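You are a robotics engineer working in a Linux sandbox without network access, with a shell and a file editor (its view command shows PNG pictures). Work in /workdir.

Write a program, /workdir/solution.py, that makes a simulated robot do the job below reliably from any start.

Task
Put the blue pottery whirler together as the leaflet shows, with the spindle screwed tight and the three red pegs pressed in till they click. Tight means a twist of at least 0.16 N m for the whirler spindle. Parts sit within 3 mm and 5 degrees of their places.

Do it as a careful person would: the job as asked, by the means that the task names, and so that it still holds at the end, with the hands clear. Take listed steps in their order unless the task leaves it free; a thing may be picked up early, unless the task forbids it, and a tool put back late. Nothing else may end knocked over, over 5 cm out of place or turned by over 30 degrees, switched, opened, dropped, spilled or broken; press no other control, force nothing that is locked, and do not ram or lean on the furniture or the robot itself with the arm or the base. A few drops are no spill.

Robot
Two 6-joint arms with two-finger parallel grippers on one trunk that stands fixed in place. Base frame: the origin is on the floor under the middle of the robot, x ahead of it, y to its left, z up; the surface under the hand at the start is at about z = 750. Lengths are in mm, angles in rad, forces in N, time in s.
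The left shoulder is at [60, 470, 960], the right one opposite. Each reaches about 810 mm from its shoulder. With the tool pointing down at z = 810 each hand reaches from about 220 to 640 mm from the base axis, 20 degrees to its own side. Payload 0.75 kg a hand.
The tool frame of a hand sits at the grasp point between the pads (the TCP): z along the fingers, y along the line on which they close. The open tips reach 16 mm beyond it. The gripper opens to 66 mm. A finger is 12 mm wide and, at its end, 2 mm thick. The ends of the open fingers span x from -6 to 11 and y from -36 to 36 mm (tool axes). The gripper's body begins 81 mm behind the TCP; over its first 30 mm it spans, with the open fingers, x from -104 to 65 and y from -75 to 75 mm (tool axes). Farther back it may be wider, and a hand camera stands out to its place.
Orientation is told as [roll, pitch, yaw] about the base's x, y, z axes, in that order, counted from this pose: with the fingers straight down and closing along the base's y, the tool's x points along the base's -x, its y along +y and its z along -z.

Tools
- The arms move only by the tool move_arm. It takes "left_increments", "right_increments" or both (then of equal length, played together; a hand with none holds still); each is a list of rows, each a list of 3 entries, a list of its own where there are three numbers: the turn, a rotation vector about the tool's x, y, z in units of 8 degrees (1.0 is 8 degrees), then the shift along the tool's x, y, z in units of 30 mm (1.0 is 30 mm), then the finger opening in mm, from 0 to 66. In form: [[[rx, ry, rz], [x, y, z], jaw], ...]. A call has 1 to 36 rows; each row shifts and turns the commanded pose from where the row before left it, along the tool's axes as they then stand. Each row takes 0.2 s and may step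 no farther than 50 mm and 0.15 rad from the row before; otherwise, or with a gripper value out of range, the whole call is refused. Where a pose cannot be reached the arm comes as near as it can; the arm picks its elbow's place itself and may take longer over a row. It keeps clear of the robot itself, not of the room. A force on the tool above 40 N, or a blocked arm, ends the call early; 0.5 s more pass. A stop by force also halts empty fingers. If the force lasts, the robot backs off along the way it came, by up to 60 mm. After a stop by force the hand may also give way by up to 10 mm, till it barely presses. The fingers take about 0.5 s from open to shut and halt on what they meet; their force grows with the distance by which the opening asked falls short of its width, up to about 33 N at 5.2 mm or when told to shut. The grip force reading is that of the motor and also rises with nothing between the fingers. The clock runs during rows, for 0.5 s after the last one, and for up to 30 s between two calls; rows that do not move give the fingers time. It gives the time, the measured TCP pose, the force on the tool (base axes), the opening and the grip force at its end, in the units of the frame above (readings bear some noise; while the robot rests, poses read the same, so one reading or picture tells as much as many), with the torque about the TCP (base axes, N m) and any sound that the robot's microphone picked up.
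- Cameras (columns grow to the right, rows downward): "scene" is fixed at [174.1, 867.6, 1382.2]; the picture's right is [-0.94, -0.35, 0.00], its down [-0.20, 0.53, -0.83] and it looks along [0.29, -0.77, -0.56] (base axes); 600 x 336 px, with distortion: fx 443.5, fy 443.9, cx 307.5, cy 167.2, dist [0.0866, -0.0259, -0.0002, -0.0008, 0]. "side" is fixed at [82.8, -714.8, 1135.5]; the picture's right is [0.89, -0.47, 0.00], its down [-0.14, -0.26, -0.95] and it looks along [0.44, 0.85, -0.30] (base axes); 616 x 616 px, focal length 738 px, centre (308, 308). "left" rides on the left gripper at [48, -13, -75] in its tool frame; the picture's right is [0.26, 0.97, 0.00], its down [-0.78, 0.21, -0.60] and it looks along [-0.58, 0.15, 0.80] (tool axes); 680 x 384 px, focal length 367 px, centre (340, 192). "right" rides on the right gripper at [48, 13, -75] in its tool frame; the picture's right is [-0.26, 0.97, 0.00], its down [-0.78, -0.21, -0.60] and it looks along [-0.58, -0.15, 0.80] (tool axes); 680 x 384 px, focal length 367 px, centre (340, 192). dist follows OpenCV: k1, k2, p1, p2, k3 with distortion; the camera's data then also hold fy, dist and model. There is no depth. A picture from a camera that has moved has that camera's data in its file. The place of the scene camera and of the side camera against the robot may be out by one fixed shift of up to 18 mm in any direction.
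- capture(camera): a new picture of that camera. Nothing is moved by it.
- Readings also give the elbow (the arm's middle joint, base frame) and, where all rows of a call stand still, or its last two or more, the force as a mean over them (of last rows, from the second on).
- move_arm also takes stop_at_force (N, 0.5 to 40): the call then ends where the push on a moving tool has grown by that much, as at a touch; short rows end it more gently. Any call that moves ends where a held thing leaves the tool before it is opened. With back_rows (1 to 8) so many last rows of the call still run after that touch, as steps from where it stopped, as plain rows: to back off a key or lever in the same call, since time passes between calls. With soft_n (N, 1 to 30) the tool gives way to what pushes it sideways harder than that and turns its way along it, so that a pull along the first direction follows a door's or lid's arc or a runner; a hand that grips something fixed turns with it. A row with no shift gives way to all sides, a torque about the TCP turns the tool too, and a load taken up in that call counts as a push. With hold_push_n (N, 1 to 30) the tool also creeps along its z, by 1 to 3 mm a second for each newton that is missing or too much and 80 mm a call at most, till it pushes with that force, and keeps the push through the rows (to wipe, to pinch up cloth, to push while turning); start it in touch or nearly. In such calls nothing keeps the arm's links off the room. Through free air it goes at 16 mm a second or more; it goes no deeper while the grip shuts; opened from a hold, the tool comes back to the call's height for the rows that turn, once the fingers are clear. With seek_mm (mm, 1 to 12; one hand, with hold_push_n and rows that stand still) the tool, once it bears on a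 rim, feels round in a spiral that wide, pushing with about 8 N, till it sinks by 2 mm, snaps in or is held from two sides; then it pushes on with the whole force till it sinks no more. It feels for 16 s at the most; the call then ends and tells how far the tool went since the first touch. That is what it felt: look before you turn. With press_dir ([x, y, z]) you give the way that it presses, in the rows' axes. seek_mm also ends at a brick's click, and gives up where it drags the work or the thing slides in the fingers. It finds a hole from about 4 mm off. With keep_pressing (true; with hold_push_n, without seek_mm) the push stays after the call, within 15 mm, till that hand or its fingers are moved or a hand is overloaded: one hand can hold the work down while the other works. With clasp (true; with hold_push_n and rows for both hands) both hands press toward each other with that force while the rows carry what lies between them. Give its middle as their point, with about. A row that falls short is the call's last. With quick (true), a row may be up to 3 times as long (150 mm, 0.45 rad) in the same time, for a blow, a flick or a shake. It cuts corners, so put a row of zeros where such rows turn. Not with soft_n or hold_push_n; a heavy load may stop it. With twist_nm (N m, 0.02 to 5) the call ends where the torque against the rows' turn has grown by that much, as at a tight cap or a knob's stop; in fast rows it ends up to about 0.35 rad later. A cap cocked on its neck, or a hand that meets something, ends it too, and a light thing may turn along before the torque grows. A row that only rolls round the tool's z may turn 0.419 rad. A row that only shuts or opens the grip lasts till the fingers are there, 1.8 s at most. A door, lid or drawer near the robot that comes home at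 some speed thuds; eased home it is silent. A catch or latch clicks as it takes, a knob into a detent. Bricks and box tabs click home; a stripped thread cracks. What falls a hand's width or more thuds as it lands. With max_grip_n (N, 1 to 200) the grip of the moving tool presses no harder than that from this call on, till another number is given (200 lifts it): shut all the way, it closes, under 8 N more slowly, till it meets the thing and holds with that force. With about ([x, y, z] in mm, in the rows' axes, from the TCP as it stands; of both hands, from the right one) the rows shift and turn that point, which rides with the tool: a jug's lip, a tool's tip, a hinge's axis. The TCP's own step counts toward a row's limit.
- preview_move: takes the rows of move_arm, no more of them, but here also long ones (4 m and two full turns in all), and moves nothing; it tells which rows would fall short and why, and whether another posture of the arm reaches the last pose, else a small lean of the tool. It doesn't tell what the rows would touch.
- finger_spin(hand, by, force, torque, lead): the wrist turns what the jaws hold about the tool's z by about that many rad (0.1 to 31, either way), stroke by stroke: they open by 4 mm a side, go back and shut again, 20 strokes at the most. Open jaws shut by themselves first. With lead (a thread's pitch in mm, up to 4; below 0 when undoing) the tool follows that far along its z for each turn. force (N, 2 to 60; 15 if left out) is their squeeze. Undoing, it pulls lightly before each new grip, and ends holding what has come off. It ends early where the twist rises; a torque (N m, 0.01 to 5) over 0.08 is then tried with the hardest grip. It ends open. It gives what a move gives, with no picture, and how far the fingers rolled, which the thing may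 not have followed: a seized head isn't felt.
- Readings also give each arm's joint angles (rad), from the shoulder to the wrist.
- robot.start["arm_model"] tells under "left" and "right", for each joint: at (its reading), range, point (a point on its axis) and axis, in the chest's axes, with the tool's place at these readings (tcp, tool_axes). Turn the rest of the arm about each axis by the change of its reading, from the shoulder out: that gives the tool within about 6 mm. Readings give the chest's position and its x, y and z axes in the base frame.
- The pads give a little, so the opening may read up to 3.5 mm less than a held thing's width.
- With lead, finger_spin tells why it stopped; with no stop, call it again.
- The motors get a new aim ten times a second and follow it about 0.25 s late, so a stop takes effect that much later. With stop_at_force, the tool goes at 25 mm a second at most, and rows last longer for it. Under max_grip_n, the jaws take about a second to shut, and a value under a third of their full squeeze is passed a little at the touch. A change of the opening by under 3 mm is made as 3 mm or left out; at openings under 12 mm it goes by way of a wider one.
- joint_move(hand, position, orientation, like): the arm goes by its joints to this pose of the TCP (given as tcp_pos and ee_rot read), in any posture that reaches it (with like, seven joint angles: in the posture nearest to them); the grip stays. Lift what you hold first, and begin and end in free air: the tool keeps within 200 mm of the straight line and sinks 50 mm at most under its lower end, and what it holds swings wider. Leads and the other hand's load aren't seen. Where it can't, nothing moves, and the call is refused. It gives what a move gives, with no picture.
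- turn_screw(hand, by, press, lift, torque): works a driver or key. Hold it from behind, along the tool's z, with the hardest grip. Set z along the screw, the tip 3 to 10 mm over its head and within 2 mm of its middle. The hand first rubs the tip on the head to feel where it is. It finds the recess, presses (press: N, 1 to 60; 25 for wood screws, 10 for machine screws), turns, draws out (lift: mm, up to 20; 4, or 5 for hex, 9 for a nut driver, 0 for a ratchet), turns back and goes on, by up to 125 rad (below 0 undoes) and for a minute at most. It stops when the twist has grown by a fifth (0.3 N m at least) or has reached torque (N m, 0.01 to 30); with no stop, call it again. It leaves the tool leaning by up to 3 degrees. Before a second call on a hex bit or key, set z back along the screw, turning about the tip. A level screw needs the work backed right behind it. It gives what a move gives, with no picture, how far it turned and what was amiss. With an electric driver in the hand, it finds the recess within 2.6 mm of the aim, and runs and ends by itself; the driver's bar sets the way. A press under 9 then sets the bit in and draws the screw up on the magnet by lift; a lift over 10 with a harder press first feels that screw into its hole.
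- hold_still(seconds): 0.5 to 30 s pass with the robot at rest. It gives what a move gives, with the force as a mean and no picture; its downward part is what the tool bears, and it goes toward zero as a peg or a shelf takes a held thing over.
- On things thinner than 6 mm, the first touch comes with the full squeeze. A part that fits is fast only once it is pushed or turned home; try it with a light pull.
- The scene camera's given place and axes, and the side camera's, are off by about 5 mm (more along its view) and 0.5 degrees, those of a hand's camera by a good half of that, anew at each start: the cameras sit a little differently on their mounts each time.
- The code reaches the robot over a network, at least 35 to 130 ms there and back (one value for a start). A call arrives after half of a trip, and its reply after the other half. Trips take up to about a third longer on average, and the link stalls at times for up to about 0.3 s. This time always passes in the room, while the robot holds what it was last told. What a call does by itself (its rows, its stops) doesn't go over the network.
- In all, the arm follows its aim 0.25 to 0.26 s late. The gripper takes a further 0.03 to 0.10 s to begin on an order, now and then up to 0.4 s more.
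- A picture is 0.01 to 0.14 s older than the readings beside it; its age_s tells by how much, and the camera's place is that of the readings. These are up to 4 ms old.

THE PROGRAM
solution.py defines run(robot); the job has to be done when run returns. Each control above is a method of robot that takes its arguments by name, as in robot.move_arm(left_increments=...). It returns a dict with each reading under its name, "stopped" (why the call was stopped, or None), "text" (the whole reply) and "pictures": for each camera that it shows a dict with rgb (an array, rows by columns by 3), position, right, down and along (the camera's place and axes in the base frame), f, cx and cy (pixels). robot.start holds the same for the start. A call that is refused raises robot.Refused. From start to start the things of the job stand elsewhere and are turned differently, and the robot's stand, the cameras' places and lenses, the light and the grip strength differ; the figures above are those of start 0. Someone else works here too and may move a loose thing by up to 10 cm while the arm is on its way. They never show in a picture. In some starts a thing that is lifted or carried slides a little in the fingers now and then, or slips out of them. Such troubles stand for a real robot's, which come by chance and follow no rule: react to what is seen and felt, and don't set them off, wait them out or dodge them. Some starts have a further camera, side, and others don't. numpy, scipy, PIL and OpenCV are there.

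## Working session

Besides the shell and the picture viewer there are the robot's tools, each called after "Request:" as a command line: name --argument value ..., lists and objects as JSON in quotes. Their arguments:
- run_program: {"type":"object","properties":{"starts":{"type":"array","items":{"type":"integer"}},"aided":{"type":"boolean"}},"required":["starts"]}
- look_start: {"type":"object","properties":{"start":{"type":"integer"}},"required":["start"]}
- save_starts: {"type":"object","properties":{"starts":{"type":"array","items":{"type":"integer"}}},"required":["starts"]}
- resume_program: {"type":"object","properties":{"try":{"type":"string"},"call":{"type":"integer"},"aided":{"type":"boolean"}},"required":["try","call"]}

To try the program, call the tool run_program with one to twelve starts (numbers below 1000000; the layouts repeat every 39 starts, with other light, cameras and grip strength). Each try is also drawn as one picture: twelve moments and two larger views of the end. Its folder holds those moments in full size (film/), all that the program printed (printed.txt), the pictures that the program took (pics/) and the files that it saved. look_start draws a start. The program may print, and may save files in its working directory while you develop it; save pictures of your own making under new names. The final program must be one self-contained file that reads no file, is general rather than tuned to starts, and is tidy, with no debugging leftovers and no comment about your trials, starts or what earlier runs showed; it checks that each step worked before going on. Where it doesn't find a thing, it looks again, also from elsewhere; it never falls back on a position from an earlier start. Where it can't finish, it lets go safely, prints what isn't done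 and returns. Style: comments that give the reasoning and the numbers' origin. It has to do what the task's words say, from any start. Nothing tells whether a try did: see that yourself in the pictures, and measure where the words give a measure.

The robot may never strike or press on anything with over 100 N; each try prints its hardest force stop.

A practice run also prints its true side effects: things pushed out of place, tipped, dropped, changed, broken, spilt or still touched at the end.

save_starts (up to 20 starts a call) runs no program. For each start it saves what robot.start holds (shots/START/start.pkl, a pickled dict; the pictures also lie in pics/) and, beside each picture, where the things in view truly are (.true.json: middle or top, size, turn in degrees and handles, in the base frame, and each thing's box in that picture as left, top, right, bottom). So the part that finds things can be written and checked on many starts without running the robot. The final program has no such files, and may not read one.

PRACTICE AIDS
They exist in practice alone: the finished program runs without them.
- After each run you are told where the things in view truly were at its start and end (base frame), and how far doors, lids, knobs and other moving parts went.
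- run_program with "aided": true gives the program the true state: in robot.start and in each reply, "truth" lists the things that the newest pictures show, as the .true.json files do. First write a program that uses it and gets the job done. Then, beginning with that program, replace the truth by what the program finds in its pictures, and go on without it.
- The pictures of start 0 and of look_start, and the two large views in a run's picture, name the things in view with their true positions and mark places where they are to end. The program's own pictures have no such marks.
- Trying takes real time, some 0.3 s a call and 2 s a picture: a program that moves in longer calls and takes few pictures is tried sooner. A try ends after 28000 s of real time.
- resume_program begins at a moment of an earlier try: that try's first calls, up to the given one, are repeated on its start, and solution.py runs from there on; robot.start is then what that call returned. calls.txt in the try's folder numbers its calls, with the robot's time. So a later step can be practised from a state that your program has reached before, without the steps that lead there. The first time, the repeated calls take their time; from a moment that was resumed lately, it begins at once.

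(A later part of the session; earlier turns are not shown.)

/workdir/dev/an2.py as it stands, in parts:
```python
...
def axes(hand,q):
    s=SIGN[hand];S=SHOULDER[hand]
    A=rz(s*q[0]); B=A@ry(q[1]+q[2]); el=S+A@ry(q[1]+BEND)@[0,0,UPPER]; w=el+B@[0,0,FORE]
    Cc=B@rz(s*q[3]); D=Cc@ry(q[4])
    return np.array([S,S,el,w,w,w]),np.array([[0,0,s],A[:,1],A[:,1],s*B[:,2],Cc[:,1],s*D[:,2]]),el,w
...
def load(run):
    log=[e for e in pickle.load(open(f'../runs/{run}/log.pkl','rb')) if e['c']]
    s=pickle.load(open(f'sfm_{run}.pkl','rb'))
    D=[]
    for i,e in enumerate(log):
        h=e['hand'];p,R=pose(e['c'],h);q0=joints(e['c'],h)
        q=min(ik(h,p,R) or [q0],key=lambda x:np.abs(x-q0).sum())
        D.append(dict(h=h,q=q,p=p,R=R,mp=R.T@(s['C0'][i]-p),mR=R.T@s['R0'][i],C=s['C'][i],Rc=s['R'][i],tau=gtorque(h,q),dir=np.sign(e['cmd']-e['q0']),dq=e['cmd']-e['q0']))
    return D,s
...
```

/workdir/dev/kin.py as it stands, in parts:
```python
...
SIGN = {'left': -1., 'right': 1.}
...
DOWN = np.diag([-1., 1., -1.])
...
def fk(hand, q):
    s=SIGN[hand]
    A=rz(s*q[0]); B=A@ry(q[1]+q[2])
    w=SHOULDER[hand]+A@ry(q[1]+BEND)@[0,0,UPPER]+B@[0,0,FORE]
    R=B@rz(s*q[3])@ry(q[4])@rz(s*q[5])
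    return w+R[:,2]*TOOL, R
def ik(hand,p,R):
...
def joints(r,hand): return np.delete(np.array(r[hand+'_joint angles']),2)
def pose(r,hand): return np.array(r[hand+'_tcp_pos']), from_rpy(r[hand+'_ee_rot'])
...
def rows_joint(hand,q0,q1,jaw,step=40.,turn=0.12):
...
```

```bash
cd /workdir/dev; cat > /tmp/a.py <<'E'
import sys; sys.path.insert(0,'/workdir/dev')
from kin import *
import pickle
np.set_printoptions(precision=4,suppress=True,linewidth=200)
for h in SIGN:
    M=[];P=[]
    for i in range(39):
        s=pickle.load(open(f'../shots/{i}/start.pkl','rb'))
        p,R=pose(s,h);c=s['pictures'][h]
        M.append(R.T@np.array([c['right'],c['down'],c['along']]).T);P.append(R.T@(c['position']-p))
    print(np.mean(M,0).T,np.std(M,0).max(),np.mean(P,0),np.std(P,0))
log=pickle.load(open('../runs/004_start0/log.pkl','rb'))
c=log[0]['c'];print(c.keys(),c['text'])
E
python3 /tmp/a.py
```

```text
[[ 0.2562  0.9666 -0.0001]
 [-0.7755  0.2054 -0.597 ]
 [-0.577   0.153   0.8023]] 0.001199120334242569 [ 48.1759 -12.8123 -74.7488] [0.3131 0.326  0.1355]
[[-0.2559  0.9667 -0.0001]
 [-0.7756 -0.2054 -0.5969]
 [-0.577  -0.1527  0.8023]] 0.001120210396501782 [ 48.2493  12.7539 -74.6315] [0.4133 0.4854 0.1357]
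dict_keys(['stopped', 'text', 'taken', 'truth', 'pictures']) taken
```

```bash
cd /workdir/dev; cat >> kin.py <<'E'
def orth(M):
    u,_,vt=np.linalg.svd(M); return u@vt
CAM_AT={h:np.array([48.2,12.8*s,-74.7]) for h,s in SIGN.items()}
CAM_AXES={h:orth(np.array([[-0.256*s,0.9667,0],[-0.7756,-0.2054*s,-0.597],[-0.577,-0.1528*s,0.8023]]).T) for h,s in SIGN.items()}
E
python3 - <<'E'
s=open('an2.py').read()
s=s.replace("h=e['hand'];p,R=pose(e['c'],h);q0=joints(e['c'],h)","h=e['hand'];R=s['R0'][i]@CAM_AXES[h].T;p=s['C0'][i]-R@CAM_AT[h];q0=joints(e['r'],h)")
open('an2.py','w').write(s)
E
OMP_NUM_THREADS=1 timeout 550 python3 an2.py
```

```text
004_start0 mount rms [1.66 0.97 1.65 0.76 0.54 0.46] gauge [-0.22 -0.27  0.37  1.4   0.2   0.52 -0.51]
004_start0 off rms [0.5  0.44 0.59 0.07 0.07 0.07] gauge [-0.89 -0.46  0.49  2.45 -7.02  0.06 -0.68]
004_start0 off+g rms [0.91 0.73 0.64 0.08 0.09 0.09] gauge [-0.62 -0.36  0.57  0.75 -3.42 -0.16 -0.59]
[[ 0.92  1.18 -0.94  0.1   0.09 -0.54 -1.6  -1.89 -0.13 -0.18 -0.05 -0.62]
 [ 0.42 -0.85 -0.05 -0.2  -0.91 -0.66 -0.09  1.59 -0.06 -0.34  1.63 -1.86]
 [-0.    0.09  0.2   1.17  0.05 -0.01 -0.   -0.11 -0.27 -0.03  0.48 -0.09]
 [-0.   -0.   -0.    0.    0.    0.    0.    0.    0.    0.    0.    0.  ]
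 [ 0.   -0.    0.   -0.   -0.    0.    0.    0.    0.    0.    0.    0.  ]
 [-0.    0.   -0.   -0.   -0.    0.    0.    0.    0.    0.    0.    0.  ]]
004_start0 off+g+b rms [0.47 0.44 0.4  0.07 0.06 0.07] gauge [-0.85 -0.43  0.5   2.19 -6.69  0.01 -0.59]
004_start0 off+g+b+s rms [0.73 0.72 0.8  0.13 0.13 0.17] gauge [-0.52 -0.37  0.67  0.08 -1.4  -0.13  0.  ]
[[ 0.91  1.05 -0.03  0.1   0.11 -0.52 -1.04 -1.72 -0.4  -0.17 -0.09 -0.54]
 [-0.32 -0.3   0.3  -0.29 -0.33 -0.56 -0.03  0.15 -0.23 -0.34  1.04 -1.75]
 [ 0.   -0.05  0.25  0.2   0.02  0.    0.    0.1  -0.4  -0.04  0.26 -0.01]
 [-0.01  0.01  0.01 -0.03 -0.02 -0.01  0.   -0.01 -0.02 -0.01 -0.04 -0.  ]
 [-0.   -0.3   0.3   0.09 -0.01  0.05  0.    0.15 -0.23 -0.01  0.53 -0.06]
 [ 0.96  0.39 -0.38 -0.33 -0.26  0.02  0.09 -0.28  0.56 -0.02  0.24  0.09]]
004_start5 mount rms [0.96 1.4  1.39 0.78 0.32 0.38] gauge [-0.22 -0.34 -0.38  2.46 -0.54  0.17  1.93]
004_start5 off rms [0.28 0.24 0.23 0.06 0.05 0.03] gauge [-0.81 -0.19 -0.15  2.62 -2.75  1.64  2.18]
004_start5 off+g rms [0.27 0.24 0.22 0.06 0.05 0.03] gauge [-0.81 -0.19 -0.16  2.5  -2.89  1.82  2.18]
[[ 0.77 -0.32 -2.32 -0.14  0.04  1.41  4.03  2.75 -2.76  0.34  0.24 -1.43]
 [-0.48 -0.68  0.04  1.57 -0.58 -1.31 -0.18 -0.29 -0.43  0.08  1.15 -0.01]
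 [ 0.   -0.    0.09 -0.15 -0.26  0.26 -0.    0.01 -0.    0.09 -0.03 -0.06]
 [ 0.   -0.   -0.    0.    0.    0.    0.    0.    0.    0.    0.    0.  ]
 [ 0.    0.    0.    0.   -0.    0.    0.    0.    0.    0.    0.    0.  ]
 [-0.    0.   -0.    0.   -0.   -0.    0.    0.    0.    0.    0.    0.  ]]
004_start5 off+g+b rms [0.26 0.24 0.2  0.06 0.05 0.03] gauge [-0.8  -0.19 -0.16  2.43 -2.77  1.83  2.14]
004_start5 off+g+b+s rms [0.43 0.35 0.35 0.07 0.08 0.08] gauge [-0.64 -0.13 -0.16  0.66 -0.89  0.78  0.82]
[[-0.62  0.03 -0.   -0.13  0.07  1.47  2.35  2.39  0.47  0.32  0.26 -1.4 ]
 [-0.49 -0.12  0.33  1.53 -0.54 -1.36  0.17  0.21  0.04  0.21  1.03  0.08]
 [ 0.   -0.11  0.35  0.11 -0.11  0.   -0.   -0.04 -0.09  0.18 -0.01 -0.  ]
 [ 0.01 -0.02 -0.04 -0.   -0.05  0.01  0.01 -0.02 -0.04  0.01 -0.05 -0.01]
 [ 0.   -0.12  0.33 -0.   -0.09  0.06 -0.    0.21  0.04  0.01 -0.06 -0.06]
 [-0.06 -0.01 -0.52  0.04 -0.3  -0.05 -0.18 -0.23 -0.22  0.08 -0.08 -0.01]]
```

```bash
cd /workdir/dev; cat > an3.py <<'E'
from an2 import *
def skew(v): return np.array([[0,-v[2],v[1]],[v[2],0,-v[0]],[-v[1],v[0],0]])
for run in ('004_start0','004_start5'):
    D,s=load(run)
    n=np.bincount(s['img'][s['e']<1])
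    for feats in (['1'],['1','g'],['1','g','b'],['1','g','s'],['1','g','q']):
        nf=len(feats);m=6+6*nf
        x=np.zeros(7+2*m);o=np.array([450,100,770])
        sig=np.r_[[3]*3,[30]*3,3,np.tile(np.r_[[3]*3,[.4]*3,[2]*6,[1]*(6*nf-6)],2)]
        for it in range(8):
            G=Rot.from_rotvec(x[:3]/57.3).as_matrix();Js=[];rs=[]
            for d,ni in zip(D,n):
                b=7+(0 if d['h']=='left' else m);k=x[b:b+m]
                f=np.array([{'1':np.ones(6),'g':d['tau'],'b':d['dir'],'s':np.tanh(d['tau']/0.03),'q':d['q']}[a] for a in feats])
                q=d['q']+(k[6:].reshape(nf,6)*f).sum(0)/57.3
                p,R=fk(d['h'],q);P,A,_,_=axes(d['h'],q)
                c=p+R@(d['mp']+k[:3]);Rc=R@Rot.from_rotvec(k[3:6]/57.3).as_matrix()@d['mR']
                v=G@(d['C']-o)*(1+x[6]/100)
                r=np.r_[v+o+x[3:6]-c,Rot.from_matrix(G@d['Rc']@Rc.T).as_rotvec()*57.3]
                J=np.zeros((6,len(x)))
                J[:3,:3]=-skew(v)/57.3;J[3:,:3]=np.eye(3);J[:3,3:6]=np.eye(3);J[:3,6]=v/100
                J[:3,b:b+3]=-R;J[3:,b+3:b+6]=-R
                Jq=np.r_[np.cross(A,c-P).T/57.3,A.T]
                for a in range(nf): J[:,b+6+6*a:b+12+6*a]=-Jq*f[a]
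                Js.append(J);rs.append(r)
            rs=np.array(rs);W=np.array([4,4,4,20,20,20.]);w=W/np.sqrt(1+((rs*W)**2).mean(1,keepdims=True))
            J=(np.array(Js)*w[...,None]).reshape(-1,len(x))
            H=J.T@J+np.diag(1/sig**2)
            x-=np.linalg.solve(H,J.T@(rs*w).ravel()+x/sig**2)
        print(run,feats,'mad',np.median(np.abs(rs),0)*1.48*[1,1,1,10,10,10],'gauge',x[:7])
        if nf==2 or (nf==3 and run[-1]=='5'): print(x[7:].reshape(2,-1,6).transpose(1,0,2).reshape(-1,12)[-4 if nf==2 else -1:])
        if nf==2: print(np.sqrt(np.diag(np.linalg.inv(H)))[7:7+m])
E
OMP_NUM_THREADS=1 timeout 550 python3 an3.py
```

```text
004_start0 ['1'] mad [0.19 0.2  0.27 0.5  0.49 0.43] gauge [ -1.16  -0.61   0.42   3.23 -10.61   2.15   0.33]
004_start0 ['1', 'g'] mad [0.2  0.2  0.16 0.36 0.35 0.32] gauge [ -1.14  -0.56   0.42   3.1  -10.48   1.52   0.29]
[[ 1.8   1.39 -3.52  0.1   0.05 -0.03 -0.28 -1.05 -4.33 -0.12 -0.04 -0.09]
 [ 0.68  0.51 -0.5   0.01 -0.85 -0.07 -0.45  0.56 -0.41 -0.66  1.81 -2.6 ]
 [ 0.   -0.01 -0.04  0.34  0.11 -0.37  0.   -0.03  0.04  0.26  0.01 -0.96]]
[0.14 0.35 0.25 0.01 0.01 0.39 0.02 0.06 0.16 0.02 0.02 0.39 1.   0.01 0.05 0.06 0.1  0.6 ]
004_start0 ['1', 'g', 'b'] mad [0.18 0.23 0.14 0.36 0.32 0.3 ] gauge [ -1.14  -0.56   0.42   3.15 -10.46   1.51   0.25]
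004_start0 ['1', 'g', 's'] mad [0.19 0.2  0.15 0.38 0.34 0.32] gauge [ -1.14  -0.56   0.42   3.1  -10.47   1.51   0.28]
004_start0 ['1', 'g', 'q'] mad [0.19 0.16 0.17 0.31 0.34 0.37] gauge [ -1.16  -0.57   0.43   3.33 -10.48   1.37   0.61]
004_start5 ['1'] mad [0.24 0.19 0.22 0.46 0.53 0.27] gauge [-0.82 -0.2  -0.18  2.51 -2.86  1.72  2.15]
004_start5 ['1', 'g'] mad [0.26 0.21 0.22 0.44 0.49 0.3 ] gauge [-0.82 -0.22 -0.18  2.53 -3.03  1.88  2.15]
[[ 0.44 -1.4  -2.22 -0.14  0.04  0.12  3.63  3.99 -2.73  0.33  0.24 -0.1 ]
 [-0.47 -0.69  0.16  1.56 -0.58 -2.61 -0.17 -0.28 -0.54  0.05  1.13 -1.3 ]
 [ 0.   -0.    0.05 -0.18 -0.14  0.12  0.    0.01  0.04  0.08  0.02 -0.23]]
[0.14 0.34 0.23 0.01 0.01 0.39 0.02 0.07 0.21 0.02 0.03 0.39 1.   0.01 0.07 0.07 0.11 0.55]
004_start5 ['1', 'g', 'b'] mad [0.24 0.2  0.21 0.49 0.47 0.29] gauge [-0.81 -0.22 -0.18  2.47 -2.91  1.92  2.12]
[[-0.   -0.02 -0.03  0.   -0.02 -0.01  0.   -0.   -0.01 -0.   -0.01 -0.01]]
004_start5 ['1', 'g', 's'] mad [0.28 0.21 0.22 0.47 0.47 0.29] gauge [-0.83 -0.22 -0.19  2.54 -3.05  1.9   2.15]
[[ 0.   -0.14  0.03  0.02  0.02  0.    0.   -0.06 -0.11  0.01  0.02 -0.01]]
004_start5 ['1', 'g', 'q'] mad [0.21 0.19 0.2  0.42 0.46 0.27] gauge [-0.82 -0.19 -0.19  2.1  -3.05  2.02  2.  ]
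[[-0.   -0.14 -0.15  0.   -0.09 -0.   -0.   -0.23 -0.17 -0.01 -0.06 -0.  ]]
```

```bash
cd /workdir
cat > dev/e3.py <<'E'
import pickle
def run(robot):
    r=robot.start
    log=[]
    h='left'
    cmd={h:ik(h,*pose(r,h))[0] for h in SIGN}
    def go(h,q,tag,hold=0,n=1):
        rows=rows_joint(h,cmd[h],q,66)
        if n>1:
            rows=[x for i in range(n) for x in rows_joint(h,cmd[h]+(q-cmd[h])*i/n,cmd[h]+(q-cmd[h])*(i+1)/n,66)]
        r=robot.move_arm(**{h+'_increments':rows+[[[0,0,0],[0,0,0],66]]*hold})
        cmd[h]=q
        log.append((tag,q.copy(),joints(r,h),pose(r,h),r[h+'_contact_force'],r['clock']))
        return r
    q=ik(h,np.array([440,115,900.]),DOWN)[0]
    go(h,q,'start',2)
    for j in range(6):
        for s in [1]*8+[-1]*14+[1]*6:
            d=np.zeros(6);d[j]=0.003*s
            go(h,cmd[h]+d,j)
    for k in range(6): go(h,cmd[h],'hold',4)
    rng=np.random.default_rng(0)
    for k in range(30):
        go(h,q+rng.normal(0,0.03,6),'rand',0,3)
    pickle.dump(log,open('log.pkl','wb'))
E
cat dev/kin.py dev/e3.py > solution.py
```

```text
(no output)
```

Request:
run_program --starts '[0]'

```text
start 0: the program ran to its end; ended at 179 s after 205 calls; force stops 0; side effects: none; picture: runs/005_start0/film.png
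truly, at the start (base frame, mm): bearing washer middle [360.0, -115.0, 779.0], turned 90.0 degrees; ball ring middle [435.0, -115.0, 780.0], turned 90.0 degrees; bearing washer middle [510.0, -115.0, 779.0], turned 90.0 degrees; spoked whirler head middle [488.0, 314.0, 770.0], turned -133.0 degrees; whirler spindle middle [315.0, -166.0, 763.0], turned 85.0 degrees; centring peg middle [334.0, 22.0, 758.0], turned -149.0 degrees; centring peg middle [316.0, 171.0, 758.0], turned -140.0 degrees; centring peg middle [641.0, -187.0, 758.0], turned 162.0 degrees; whirler parts board middle [450.0, -85.0, 765.0], turned -90.0 degrees; cast whirler foot middle [460.0, 115.0, 771.0], turned -90.0 degrees
truly, at the end (base frame, mm): bearing washer middle [360.0, -115.0, 779.0], turned 90.0 degrees; ball ring middle [435.0, -115.0, 780.0], turned 90.0 degrees; bearing washer middle [510.0, -115.0, 779.0], turned 90.0 degrees; spoked whirler head middle [488.0, 314.0, 770.0], turned -133.0 degrees; whirler spindle middle [315.0, -166.0, 763.0], turned 85.0 degrees; centring peg middle [334.0, 22.0, 758.0], turned -149.0 degrees; centring peg middle [316.0, 171.0, 758.0], turned -140.0 degrees; centring peg middle [641.0, -187.0, 758.0], turned 162.0 degrees; cast whirler foot middle [460.0, 115.0, 771.0], turned -90.0 degrees; whirler parts board middle [450.0, -85.0, 765.0], turned -90.0 degrees; leaflet middle [756.0, 176.0, 883.0], turned -84.0 degrees
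```

```bash
cd /workdir/dev; cat > /tmp/a.py <<'E'
import sys; sys.path.insert(0,'/workdir/dev')
from kin import *
import pickle,glob
np.set_printoptions(precision=0,suppress=True,linewidth=220)
log=pickle.load(open(sorted(glob.glob('/workdir/runs/*/log.pkl'))[-1],'rb'))
q0=log[0][1]
for j in range(6):
    L=[l for l in log if l[0]==j]
    print('joint',j,'cmd',np.array([(l[1]-q0)[j]*1000 for l in L]).round().astype(int))
    for k in range(6):
        v=np.array([(l[2]-q0)[k]*1000 for l in L]).round().astype(int)
        if np.ptp(v)>2: print('     ',k,'   ',v)
for l in log:
    if l[0]=='hold': print((l[2]-l[1])*1000,l[4])
for a,l in zip(log,log[1:]):
    if l[0]=='rand': print((l[1]-a[1])*1000,(l[2]-l[1])*1000,np.array(l[4]))
E
python3 /tmp/a.py
```

```text
joint 0 cmd [  3   6   9  12  15  18  21  24  21  18  15  12   9   6   3   0  -3  -6  -9 -12 -15 -18 -15 -12  -9  -6  -3   0]
      0     [  1   1   1   6  10  12  12  17  17  17  17  17  15  12   8   6   3   1  -2  -6  -7 -11 -11 -11 -11 -11 -11  -7]
      1     [-7 -7 -7 -7 -6 -6 -4 -4 -4 -4 -4 -4 -2 -2  0  0  0  0  0  1  1  1  1  1  1  1  1  1]
      2     [ 9  9  9  9  4  4  4  4  4  4  4  2 -1 -1 -1 -1 -1 -5 -5 -5 -5 -7 -7 -7 -7 -7 -7 -7]
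      3     [2 2 0 0 0 0 2 2 2 2 2 3 3 3 5 5 5 5 5 7 3 3 3 3 3 5 5 5]
      4     [-8 -8 -6 -3  1  1 -5 -1 -1 -1  4  4  4  4  2  2  6  9  8  8  4  9  9  8  8  2  4  4]
      5     [ 5  5  5  5  5  5 -1 -1 -1 -1 -1 -1 -1 -1 -1 -1 -2 -2 -2 -2 -2 -2 -2 -2 -2 -2 -2 -2]
joint 1 cmd [  3   6   9  12  15  18  21  24  21  18  15  12   9   6   3   0  -3  -6  -9 -12 -15 -18 -15 -12  -9  -6  -3   0]
      0     [-7 -7 -7 -6 -6 -6 -6 -6 -4 -4 -4 -4 -4 -4 -4 -4 -4 -4 -4 -4 -2 -2 -2 -2 -2 -2 -2 -2]
      1     [ 1  1  3  5 15 15 17 19 19 20 20 20 20 20 19 19 19 19 19 12 12  8  7  7  5  5  5  5]
      2     [-7 -5 -5 -3 -5 -5 -5 -5 -5 -5 -5 -7 -7 -7 -3 -3 -5 -7 -8 -8 -8 -8 -7 -7 -3 -3 -3 -3]
      3     [5 5 3 3 5 5 5 2 2 2 3 3 3 3 3 3 3 2 3 3 3 3 3 3 3 3 5 5]
      4     [ 2 -3 -1 -3  6  4 -1  1  1  8  6  9  2  4 -1  6  8  6  8  1  2  6  2 -1 -5  4 -1 -3]
      5     [-2 -2 -2 -2 -2 -2 -2 -1  1  1  1  1  1  1  1 -1 -1 -1 -1 -1 -1  1  1  1  1  1  1  1]
joint 2 cmd [  3   6   9  12  15  18  21  24  21  18  15  12   9   6   3   0  -3  -6  -9 -12 -15 -18 -15 -12  -9  -6  -3   0]
      2     [ -3   0   9   9  11  11  11  11  11  11   4   7   7   7   4   4   0   0  -5  -8 -10 -14 -14 -14 -14 -10  -8  -8]
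      4     [ 4  1  1  1 -3  1  1  4  4  8 15 -3 -1  4  2  4  4  2  4  4  4  4  4  2  1 -1 -3  2]
joint 3 cmd [  3   6   9  12  15  18  21  24  21  18  15  12   9   6   3   0  -3  -6  -9 -12 -15 -18 -15 -12  -9  -6  -3   0]
      2     [-7 -7 -7 -7 -7 -7 -7 -7 -7 -5 -5 -5 -5 -5 -5 -7 -7 -8 -8 -8 -8 -8 -8 -8 -7 -7 -7 -5]
      3     [ 3  5 14 16 16 16 17 28 28 24 24 19 17 17 10 10  0  0 -3 -3 -9 -9 -9 -7 -7 -7  2  3]
      4     [ 2  2  4  4  4  4  2  6  6  1  1  6  2  2 11 13  8  8  8  4  8  8  8  8  2  2  2  2]
joint 4 cmd [  3   6   9  12  15  18  21  24  21  18  15  12   9   6   3   0  -3  -6  -9 -12 -15 -18 -15 -12  -9  -6  -3   0]
      2     [-5 -1 -1 -1 -1 -3 -3 -3 -5 -5 -5 -5 -3 -3 -3 -3 -5 -5 -5 -5 -5 -3 -3  0  0  0  0  0]
      4     [  2   2   9   9  18  20  20  29  30  22  22  22   6   8  11   6   6  -5  -5  -5 -15 -15 -15 -19  -3  -1  -5  -5]
joint 5 cmd [  3   6   9  12  15  18  21  24  21  18  15  12   9   6   3   0  -3  -6  -9 -12 -15 -18 -15 -12  -9  -6  -3   0]
      2     [ 0 -1 -1 -1 -1 -1 -1 -1 -1 -1 -1 -1 -5 -5 -5 -5 -7 -7 -7 -7 -7 -7 -7 -7 -5 -5 -5 -5]
      3     [3 5 5 5 5 7 5 5 5 5 5 5 3 3 3 3 5 5 2 2 3 5 5 2 2 3 3 3]
      4     [-5 -1 -1 -1 -1  2  2  2  2  2  2  4  9  9  8  8  8  9  8  8  8  9  9  4  2  2  2  2]
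      5     [ -1  -1  -1  -1  -1  10  13  13  13  13  13  15  13  13  13  13   1  -1  -2  -2  -9 -14 -14 -14 -14 -11 -11 -11]
[ -1.   5.  -5.   3.   4. -11.] [-0.3, 1.3, 0.0]
[ -1.   5.  -5.   3.   4. -11.] [-3.5, 4.0, -0.3]
[ -1.   5.  -5.   3.   4. -11.] [-3.3, 2.8, -0.4]
[ -1.   5.  -5.   3.   6. -11.] [-2.4, 2.2, -0.5]
[ -1.   5.  -7.   3.   6. -11.] [-2.3, 2.9, -0.4]
[-1.  5. -7.  3.  6. -9.] [-2.1, 1.9, -0.3]
[  4.  -4.  19.   3. -16.  11.] [ -5.   9. -18.   4.   8. -15.] [ 5. -3.  2.]
[ 35.  32. -40. -41.  -3. -10.] [-7. -2. -0.  7.  4. -3.] [-6.  5.  0.]
[-109.  -35.  -16.   16.    2.  -11.] [ 0. 19. 11.  5. -3.  0.] [ 1. -1. -4.]
[82. 38. 34. 63. -4. 20.] [ -3.  -5. -11.  -1.   5.  -6.] [0. 1. 3.]
[ 15. -28. -18. -69.   6.  -4.] [-9. 23.  3.  9.  4. -1.] [ 3. -2. -4.]
[-57.  -9.  18.  44.  20.   4.] [ 3. 19. -6.  1. -5. -5.] [  9. -10.  -2.]
[ 11.   2.  28.  29. -44.  35.] [ -8.  17. -15.   2.  11.  -8.] [ 7. -6.  0.]
[ 60.  27. -16. -54.  82.  13.] [-7. -5.  3.  6.  0. -5.] [-5.  6.  0.]
[ 14.  16.   3. -27. -44. -39.] [-6. -9. -0.  6. -1.  4.] [ 2. -0.  2.]
[-93. -28.   2.  57. -35. -40.] [ 6. 21. -4. -2.  4.  5.] [ 6. -6. -3.]
[ 26. -47.  39. -36.  45.  12.] [ -7.  21. -12.   6.   3.  -9.] [10. -8. -1.]
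[ 61.  75. -33. -51.  -8.  28.] [ -7. -11.  11.   7.  -7.  -6.] [-3.  4.  1.]
[-17. -58.  36.  26. -21.   8.] [ 9. 21. -9.  2.  1. -6.] [ 9. -9. -1.]
[-29.  79. -49.  21.   9. -61.] [ 8. -5.  7.  3. -1.  9.] [-8.  7. -0.]
[-40. -41.  12.  58. -11.  83.] [ 6. 24. -7.  5.  1. -8.] [ 9. -8. -1.]
[ 30.  28. -30. -61.  30. -20.] [-6. -6. 12.  8. -6.  3.] [-7.  7. -2.]
[ 13. -65. -27. -20.   8.  -1.] [-7. 25. -0.  5.  3.  3.] [ 0. -0. -4.]
[-10. -15.  66.   4. -36. -11.] [ 3. 16.  0.  1. -8.  8.] [ 9. -9. -0.]
[-63.  44. -44.  42.  19. -13.] [ 4. -5.  7.  2. -3.  4.] [-9.  7. -1.]
[ 88. -34.  60.  19.  28.  29.] [ -2.  24. -13.   1.   2.  -4.] [ 8. -8. -2.]
[  3.  48. -40. -65. -29. -58.] [ -5. -10.  15.  12.  -2.   3.] [-7.  8.  0.]
[-66. -18. -19.  12. -27.  31.] [  1.  11.  10.   3.   2. -10.] [-1.  2. -2.]
[53. 32. 17. 62. 73. 26.] [-8. -7. -8.  6.  1. -9.] [-1.  2.  2.]
[-82.  -3.  11. -19. -31. -23.] [  1.  -1. -11.   8.   7.   3.] [ 1. -3.  3.]
[ 81. -48. -67. -16. -35.  21.] [-4. 12. 14.  6.  4. -6.] [ 1.  1. -5.]
[-18.  13.  32. -12.  24. -77.] [ 6. -2. -4.  5. -1.  3.] [ 2. -3.  2.]
[ 18.  -6. -10. -57.  16.  36.] [-8.  4.  8. 11. -2. -9.] [-3.  4. -2.]
[-25.  -4.  90.  70. -13. -36.] [ 5.  7. -7. -1.  3.  0.] [ 5. -6.  1.]
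[ 65.  35. -22.   3.  25.  56.] [ -5. -13.  10.   6.  -3.  -7.] [-8.  9. -0.]
[-31. -32. -76.  29. -86. -18.] [ 5. 14. 23.  0. -4. -0.] [-0. -0. -3.]
```

```bash
cd /workdir/dev
cat > geo1.py <<'E'
# put sfm poses in the base frame (gauge from the kinematic fit), look at things from the side
from an2 import *
GA={'004_start0':[-1.14,-0.56,0.42,3.1,-10.48,1.52,0.29],'004_start5':[-0.82,-0.22,-0.18,2.53,-3.03,1.88,2.15]}
for run,x in GA.items():
    x=np.array(x);s=pickle.load(open(f'sfm_{run}.pkl','rb'))
    G=Rot.from_rotvec(x[:3]/57.3).as_matrix();o=np.array([450,100,770])
    f=lambda P:(P-o)@G.T*(1+x[6]/100)+o+x[3:6]
    X=f(s['X']);n=np.bincount(s['lab'][s['e']<0.7],minlength=len(X));X=X[n>=6]
    T=X[(np.abs(X[:,2]-750)<4)&(X[:,0]<600)]
    for k in range(4):
        A=np.c_[T[:,:2]-o[:2],np.ones(len(T))];c=np.linalg.lstsq(A,T[:,2],rcond=None)[0];r=T[:,2]-A@c;T=T[np.abs(r)<2*r.std()]
    print(run,'table',c[:2]*57.3,c[2],len(T),r.std())
    foot={'004_start0':[460,115],'004_start5':[410,65]}[run]
    rr=np.hypot(*(X[:,:2]-foot).T)
    for a in range(5,70,5):
        m=(rr>=a)&(rr<a+5)&(X[:,2]>755)
        if m.any(): print('  r',a+2.5,np.round(np.median(X[m,2])-c[2],1),end=';')
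    print()
    log=[e for e in pickle.load(open(f'../runs/{run}/log.pkl','rb')) if e['c']]
    pickle.dump([dict(hand=e['hand'],rgb=e['c']['pictures'][e['hand']]['rgb'],C=f(s['C'][i])+[0,0,750-c[2]],R=G@s['R'][i],pic=e['c']['pictures'][e['hand']]) for i,e in enumerate(log)],open(f'views_{run}.pkl','wb'))
    L=X[(X[:,0]>620)&(X[:,2]>760)&(X[:,0]<850)]
    for k in range(6):
        m=L.mean(0);nrm=np.linalg.svd(L-m)[2][2];d=(L-m)@nrm;L=L[np.abs(d)<2*d.std()]
    print('leaflet',m,nrm,np.degrees(np.arcsin(nrm[2])),np.degrees(np.arctan2(nrm[1],nrm[0])),len(L),d.std())
E
python3 geo1.py
cat > crops.py <<'E'
import pickle,sys,numpy as np,cv2
def crops(run,P,rad,n,size=300,key=lambda v,d:np.linalg.norm(d)):
    V=pickle.load(open(f'/workdir/dev/views_{run}.pkl','rb'));out=[]
    for i,v in enumerate(V):
        d=np.array(P)-v['C'];pc=d@v['R']
        if pc[2]<30: continue
        uv=pc[:2]/pc[2]*367.4+[339.5,191.5];r=rad/pc[2]*367.4
        if not(r*.7<uv[0]<680-r*.7 and r*.7<uv[1]<384-r*.7): continue
        z=d/np.linalg.norm(d);x=np.cross(z,[0,0,1]);x/=np.linalg.norm(x);y=np.cross(z,x)
        f=size/2/rad*np.linalg.norm(d)
        H=np.array([[367.4,0,339.5],[0,367.4,191.5],[0,0,1]])@v['R'].T@np.c_[x,y,z]@np.linalg.inv([[f,0,size/2],[0,f,size/2],[0,0,1]])
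        im=cv2.warpPerspective(v['rgb'][...,::-1],H,(size,size),flags=cv2.INTER_CUBIC|cv2.WARP_INVERSE_MAP)
        if (im.max(2)<60).mean()>0.12: continue
        cv2.putText(im,f"{i} el{np.degrees(np.arcsin(-z[2])):.0f} d{np.linalg.norm(d):.0f}",(3,13),0,0.45,(255,0,255),1)
        out.append((key(v,d),im))
    out=[o[1] for o in sorted(out,key=lambda o:o[0])[:n]]
    return np.hstack(out+[np.zeros((size,size,3),np.uint8)]*(n-len(out)))
if __name__=='__main__':
    low=lambda v,d:-d[2]/np.linalg.norm(d)+np.linalg.norm(d)/600
    cv2.imwrite('/tmp/s1.png',np.vstack([crops('004_start0',[460,115,770],75,3,500,low),crops('004_start0',[488,314,770],90,3,500,low),np.hstack([crops('004_start5',[548,40,763],45,2,500),crops('004_start0',[435,-115,778],35,1,500,low)])]))
E
python3 crops.py
```

```text
004_start0 table [0.02 0.06] 748.5689710804872 17 0.23549462040331018
  r 7.5 42.0;  r 12.5 42.1;  r 17.5 42.1;  r 22.5 41.9;  r 27.5 28.2;  r 32.5 26.8;  r 37.5 26.1;  r 42.5 25.2;  r 47.5 24.1;  r 52.5 22.9;  r 57.5 21.8;  r 62.5 20.2;  r 67.5 16.3;
leaflet [684.33 135.48 787.98] [-0.87 -0.08  0.49] 29.645566666954142 -174.63696366662123 54 0.27370679625971933
004_start5 table [ 0.48 -0.04] 753.5842942039086 34 0.21045482973817536
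  r 7.5 41.8;  r 12.5 41.8;  r 17.5 41.8;  r 22.5 41.7;  r 27.5 27.9;  r 32.5 26.4;  r 37.5 26.0;  r 42.5 24.9;  r 47.5 24.1;  r 52.5 22.5;  r 57.5 20.9;  r 62.5 19.7;  r 67.5 14.9;
leaflet [632.82 101.29 788.74] [-0.86 -0.05  0.5 ] 30.22943826534633 -176.68388079233432 23 0.33656827794083316
```

View /tmp/s1.png

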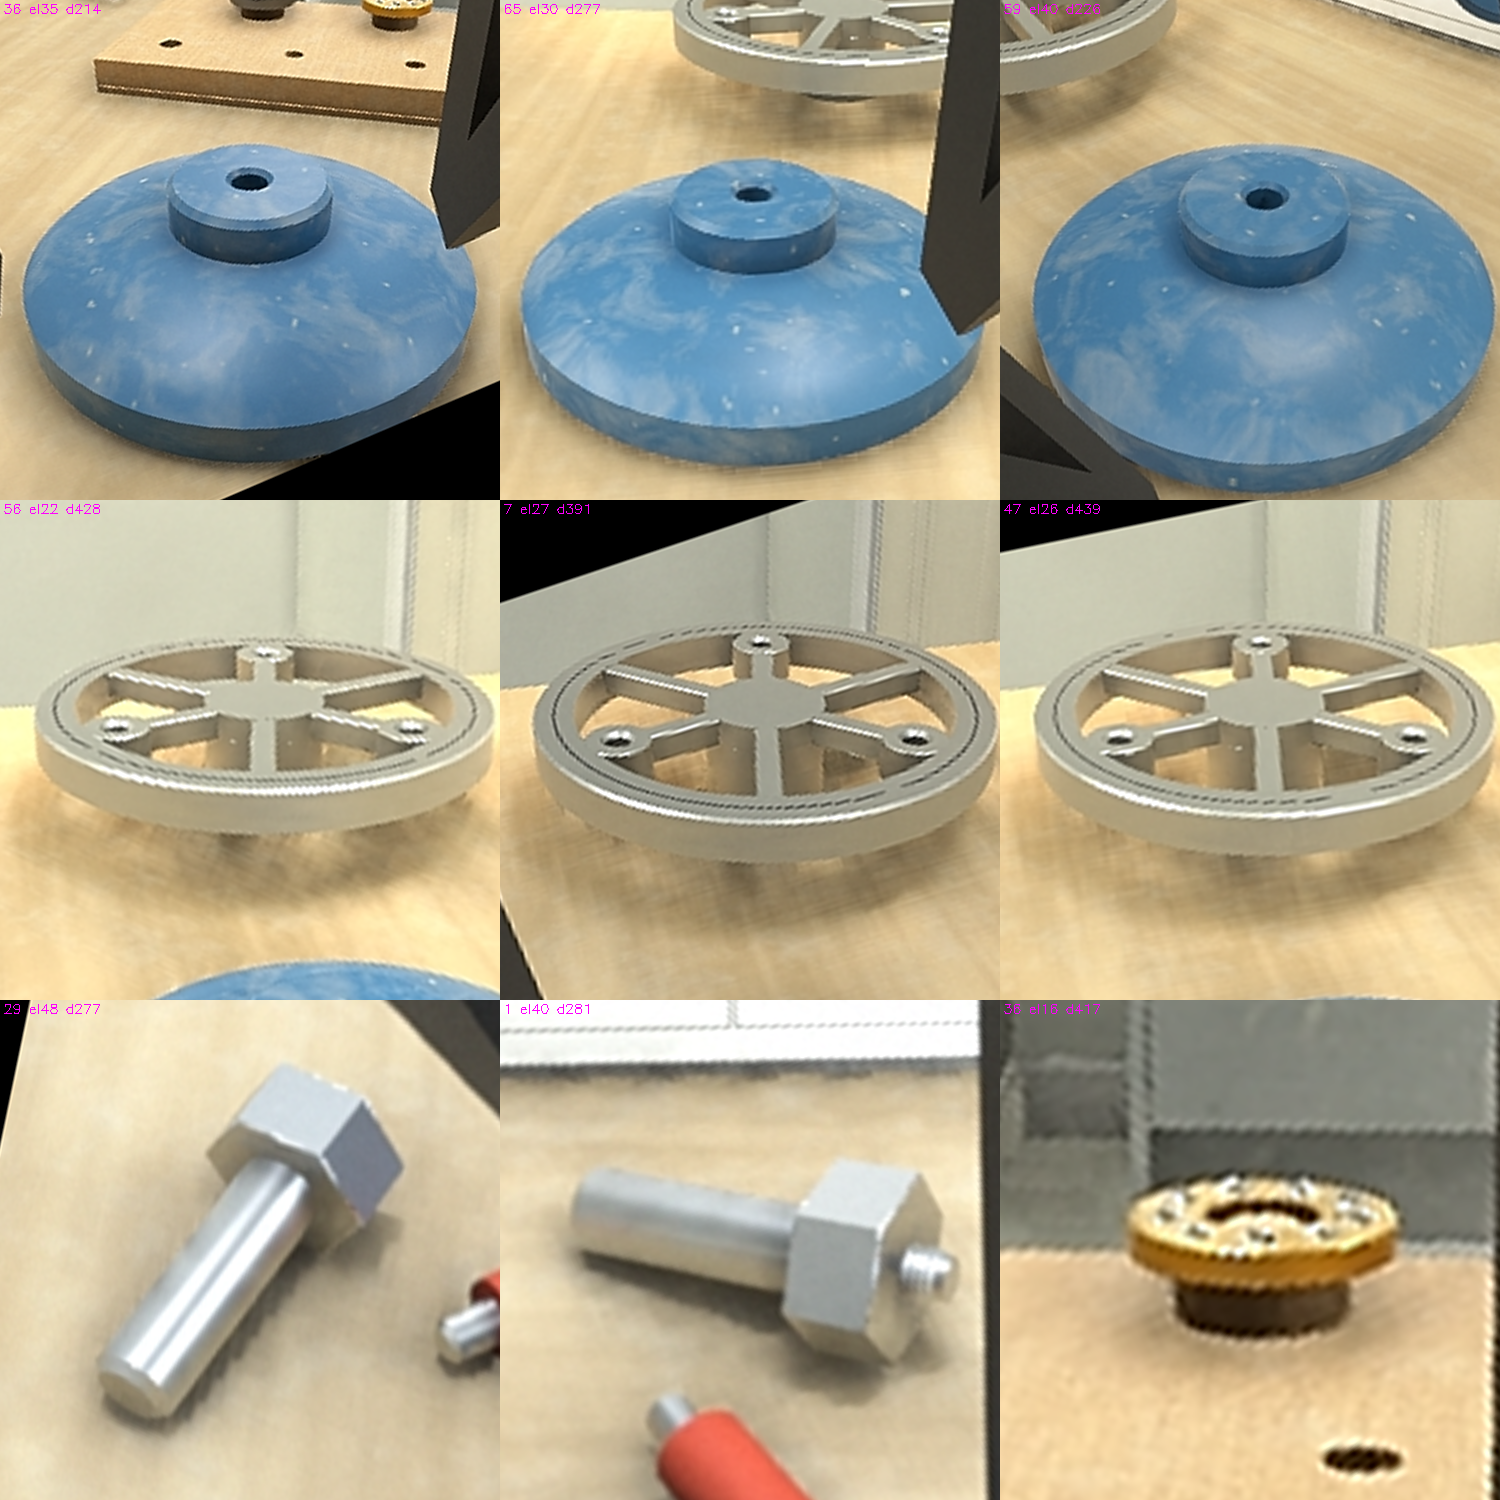

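```bash
cd /workdir/dev; cat > vis.py <<'E'
from kin import *
Z=np.array([0,0,1.])
class View:
    def __init__(self,rgb,pos,axes,f=367.4,c=(339.5,191.5)):
        self.rgb=rgb; self.img=rgb.astype(np.float32); self.pos=pos; self.axes=axes; self.f=f; self.c=np.array(c)
        dark=(cv2.blur(rgb,(3,3)).max(2)<72).astype(np.uint8)
        dark=cv2.morphologyEx(dark,cv2.MORPH_OPEN,np.ones((9,9)))
        n,lab,st,_=cv2.connectedComponentsWithStats(dark)
        self.free=cv2.dilate(((st[:,4]>3000)[lab]&(dark>0)).astype(np.uint8),np.ones((11,11)))==0
    def project(self,P):
        pc=(P-self.pos)@self.axes
        return pc[...,:2]/np.maximum(pc[...,2:],1)*self.f+self.c
    def sample(self,uv,img=None):
        img=self.img if img is None else img
        s=uv.shape[:-1];u=uv.reshape(s[0],-1,2).astype(np.float32)
        return cv2.remap(img,u,None,cv2.INTER_LINEAR,borderMode=cv2.BORDER_REPLICATE).reshape(s+img.shape[2:])
    def usable(self,uv,margin=3):
        h,w=self.free.shape;i=np.round(uv).astype(int)
        ok=(i[...,0]>=margin)&(i[...,0]<w-margin)&(i[...,1]>=margin)&(i[...,1]<h-margin)
        return ok&self.free[np.clip(i[...,1],0,h-1),np.clip(i[...,0],0,w-1)]
    def edges(self,P,T,reach,img=None):
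        uv=self.project(P);t=self.project(P+T*0.2)-uv;t/=np.linalg.norm(t,axis=1,keepdims=True)+1e-9
        n=np.c_[-t[:,1],t[:,0]]
        s=np.arange(-reach-1.5,reach+1.51,0.5)
        prof=self.sample(uv[:,None,None]+s[:,None,None]*n[:,None,None]+np.array([-1.5,0,1.5])[:,None]*t[:,None,None],img).mean(2)
        if prof.ndim==2: prof=prof[...,None]
        g=np.linalg.norm(prof[:,4:]-prof[:,:-4],axis=2);s=s[2:-2]
        peak=(g[:,1:-1]>=g[:,:-2])&(g[:,1:-1]>g[:,2:])
        k=(g[:,1:-1]*peak*np.exp(-0.5*(s[1:-1]/(0.8*reach))**2)).argmax(1)+1;i=np.arange(len(k))
        a,b,c=g[i,k-1],g[i,k],g[i,k+1]
        d=s[k]+0.25*(a-c)/np.minimum(a-2*b+c,-1e-6)
        hit=uv+d[:,None]*n
        return hit,n,np.where(peak[i,k-1]&self.usable(uv)&self.usable(hit),b,0)
def circle(r,z,n=48,c=(0,0)):
    a=np.arange(n)*2*np.pi/n
    return np.c_[c[0]+r*np.cos(a),c[1]+r*np.sin(a),np.full(n,z)],np.c_[-np.sin(a),np.cos(a),np.zeros(n)]
def load_views(run):
    import pickle
    return [View(v['rgb'],v['C'],v['R']) for v in pickle.load(open(f'/workdir/dev/views_{run}.pkl','rb'))]
E
cat > geo2.py <<'E'
from vis import *
from scipy.optimize import least_squares
np.set_printoptions(precision=2,suppress=True,linewidth=200)
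def fit_circle(V,c,r,z,sel,reach=(4,3,2,2),img=None,n=60,maxd=500):
    x=np.array([c[0],c[1],z,r],float)
    U,T=circle(1,0,n)
    for re in reach:
        obs=[]
        for v in V:
            P=x[:3]+U*x[3];d=v.pos-P;dist=np.linalg.norm(d,axis=1);d/=dist[:,None]
            m=sel((d*U).sum(1),d[:,2])&(dist<maxd)&((P-v.pos)@v.axes[:,2]>30)
            if m.sum()<3: continue
            hit,nn,s=v.edges(P[m],T[m],re,None if img is None else img(v))
            ok=s>14
            if ok.any(): obs.append((v,U[m][ok],hit[ok],nn[ok]))
        f=lambda x:np.concatenate([((v.project(x[:3]+u*x[3])-h)*nn).sum(1) for v,u,h,nn in obs])
        o=least_squares(f,x,loss='cauchy',f_scale=0.4);x=o.x
    return x,len(o.fun),round(float(np.median(np.abs(o.fun))),2)
blue=lambda v:v.img[...,2]-v.img[...,0]
if __name__=='__main__':
  for run,foot,head in (('004_start0',[460,115],[488,314]),('004_start5',[410,65],[454,300])):
    V=load_views(run)
    print(run)
    print('foot bottom',fit_circle(V,foot,68,750,lambda o,e:o>0.1,img=blue))
    print('foot rim far',fit_circle(V,foot,68,763,lambda o,e:(o<-0.05)&(o>-0.35),img=blue))
    print('foot rim far2',fit_circle(V,foot,68,763,lambda o,e:(o<-0.35)&(o>-0.6),img=blue))
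    print('foot rim far3',fit_circle(V,foot,66,765,lambda o,e:(o<-0.6),img=blue))
    print('foot rim near',fit_circle(V,foot,68,763,lambda o,e:(o>0.25)))
    print('boss top',fit_circle(V,foot,24,791,lambda o,e:(o>0.2)))
    print('boss top far',fit_circle(V,foot,23,792,lambda o,e:(o<-0.1)))
    print('boss base',fit_circle(V,foot,24,778,lambda o,e:(o>0.2)))
    print('hole',fit_circle(V,foot,5.2,790.5,lambda o,e:e>0.75,n=20))
    print('head outer far',fit_circle(V,head,80,789,lambda o,e:o<-0.1))
    print('head outer bottom',fit_circle(V,head,80,776,lambda o,e:o>0.15))
    print('head inner near',fit_circle(V,head,66,790,lambda o,e:o>0.1))
    print('head inner far',fit_circle(V,head,66,790,lambda o,e:o<-0.2))
    print('head inner far bottom',fit_circle(V,head,66,776,lambda o,e:o<-0.2))
    print('hub',fit_circle(V,head,21,790,lambda o,e:o>-1))
E
python3 geo2.py
```

```text
004_start0
foot bottom (array([461.18, 110.7 , 751.75,  67.92]), 1050, 0.11)
foot rim far (array([461.18, 110.73, 763.79,  68.02]), 1307, 0.06)
foot rim far2 (array([461.14, 110.81, 763.77,  68.04]), 1239, 0.06)
foot rim far3 (array([461.12, 110.85, 766.85,  65.14]), 807, 0.23)
foot rim near (array([462.39, 112.74, 763.6 ,  70.08]), 571, 0.3)
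boss top (array([461.21, 110.63, 789.98,  24.03]), 1547, 0.06)
boss top far (array([461.12, 110.75, 792.46,  21.94]), 2507, 0.28)
boss base (array([461.16, 110.66, 779.06,  24.03]), 1515, 0.07)
hole (array([461.17, 110.65, 790.28,   5.3 ]), 1167, 0.14)
head outer far (array([489.07, 309.93, 790.92,  76.37]), 820, 0.34)
head outer bottom (array([492.03, 309.75, 776.29,  79.87]), 744, 0.12)
head inner near (array([491.77, 315.79, 790.55,  71.51]), 784, 0.43)
head inner far (array([488.84, 310.12, 790.26,  69.08]), 727, 0.27)
head inner far bottom (array([491.96, 310.  , 776.87,  65.77]), 707, 0.15)
hub (array([491.95, 309.95, 790.52,  21.05]), 1886, 0.16)
004_start5
foot bottom (array([411.63,  63.73, 751.4 ,  67.65]), 942, 0.16)
foot rim far (array([411.95,  63.7 , 763.37,  67.87]), 1400, 0.12)
foot rim far2 (array([412.17,  63.66, 763.42,  67.85]), 1293, 0.1)
foot rim far3 (array([412.43,  63.66, 765.96,  65.52]), 781, 0.21)
foot rim near (array([411.57,  63.77, 763.66,  67.9 ]), 577, 0.09)
boss top (array([411.46,  63.79, 789.62,  23.99]), 1429, 0.07)
boss top far (array([411.63,  63.81, 792.09,  21.9 ]), 2267, 0.19)
boss base (array([411.49,  63.74, 778.85,  23.93]), 1319, 0.1)
hole (array([411.54,  63.74, 790.01,   5.17]), 1280, 0.18)
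head outer far (array([456.63, 299.11, 789.02,  79.73]), 313, 0.26)
head outer bottom (array([455.7 , 298.72, 775.78,  79.71]), 672, 0.14)
head inner near (array([455.64, 298.66, 790.19,  65.69]), 685, 0.16)
head inner far (array([456.67, 298.8 , 789.77,  65.79]), 287, 0.21)
head inner far bottom (array([456.7 , 298.49, 776.3 ,  65.79]), 255, 0.26)
hub (array([456.07, 298.77, 789.98,  21.1 ]), 970, 0.22)
```

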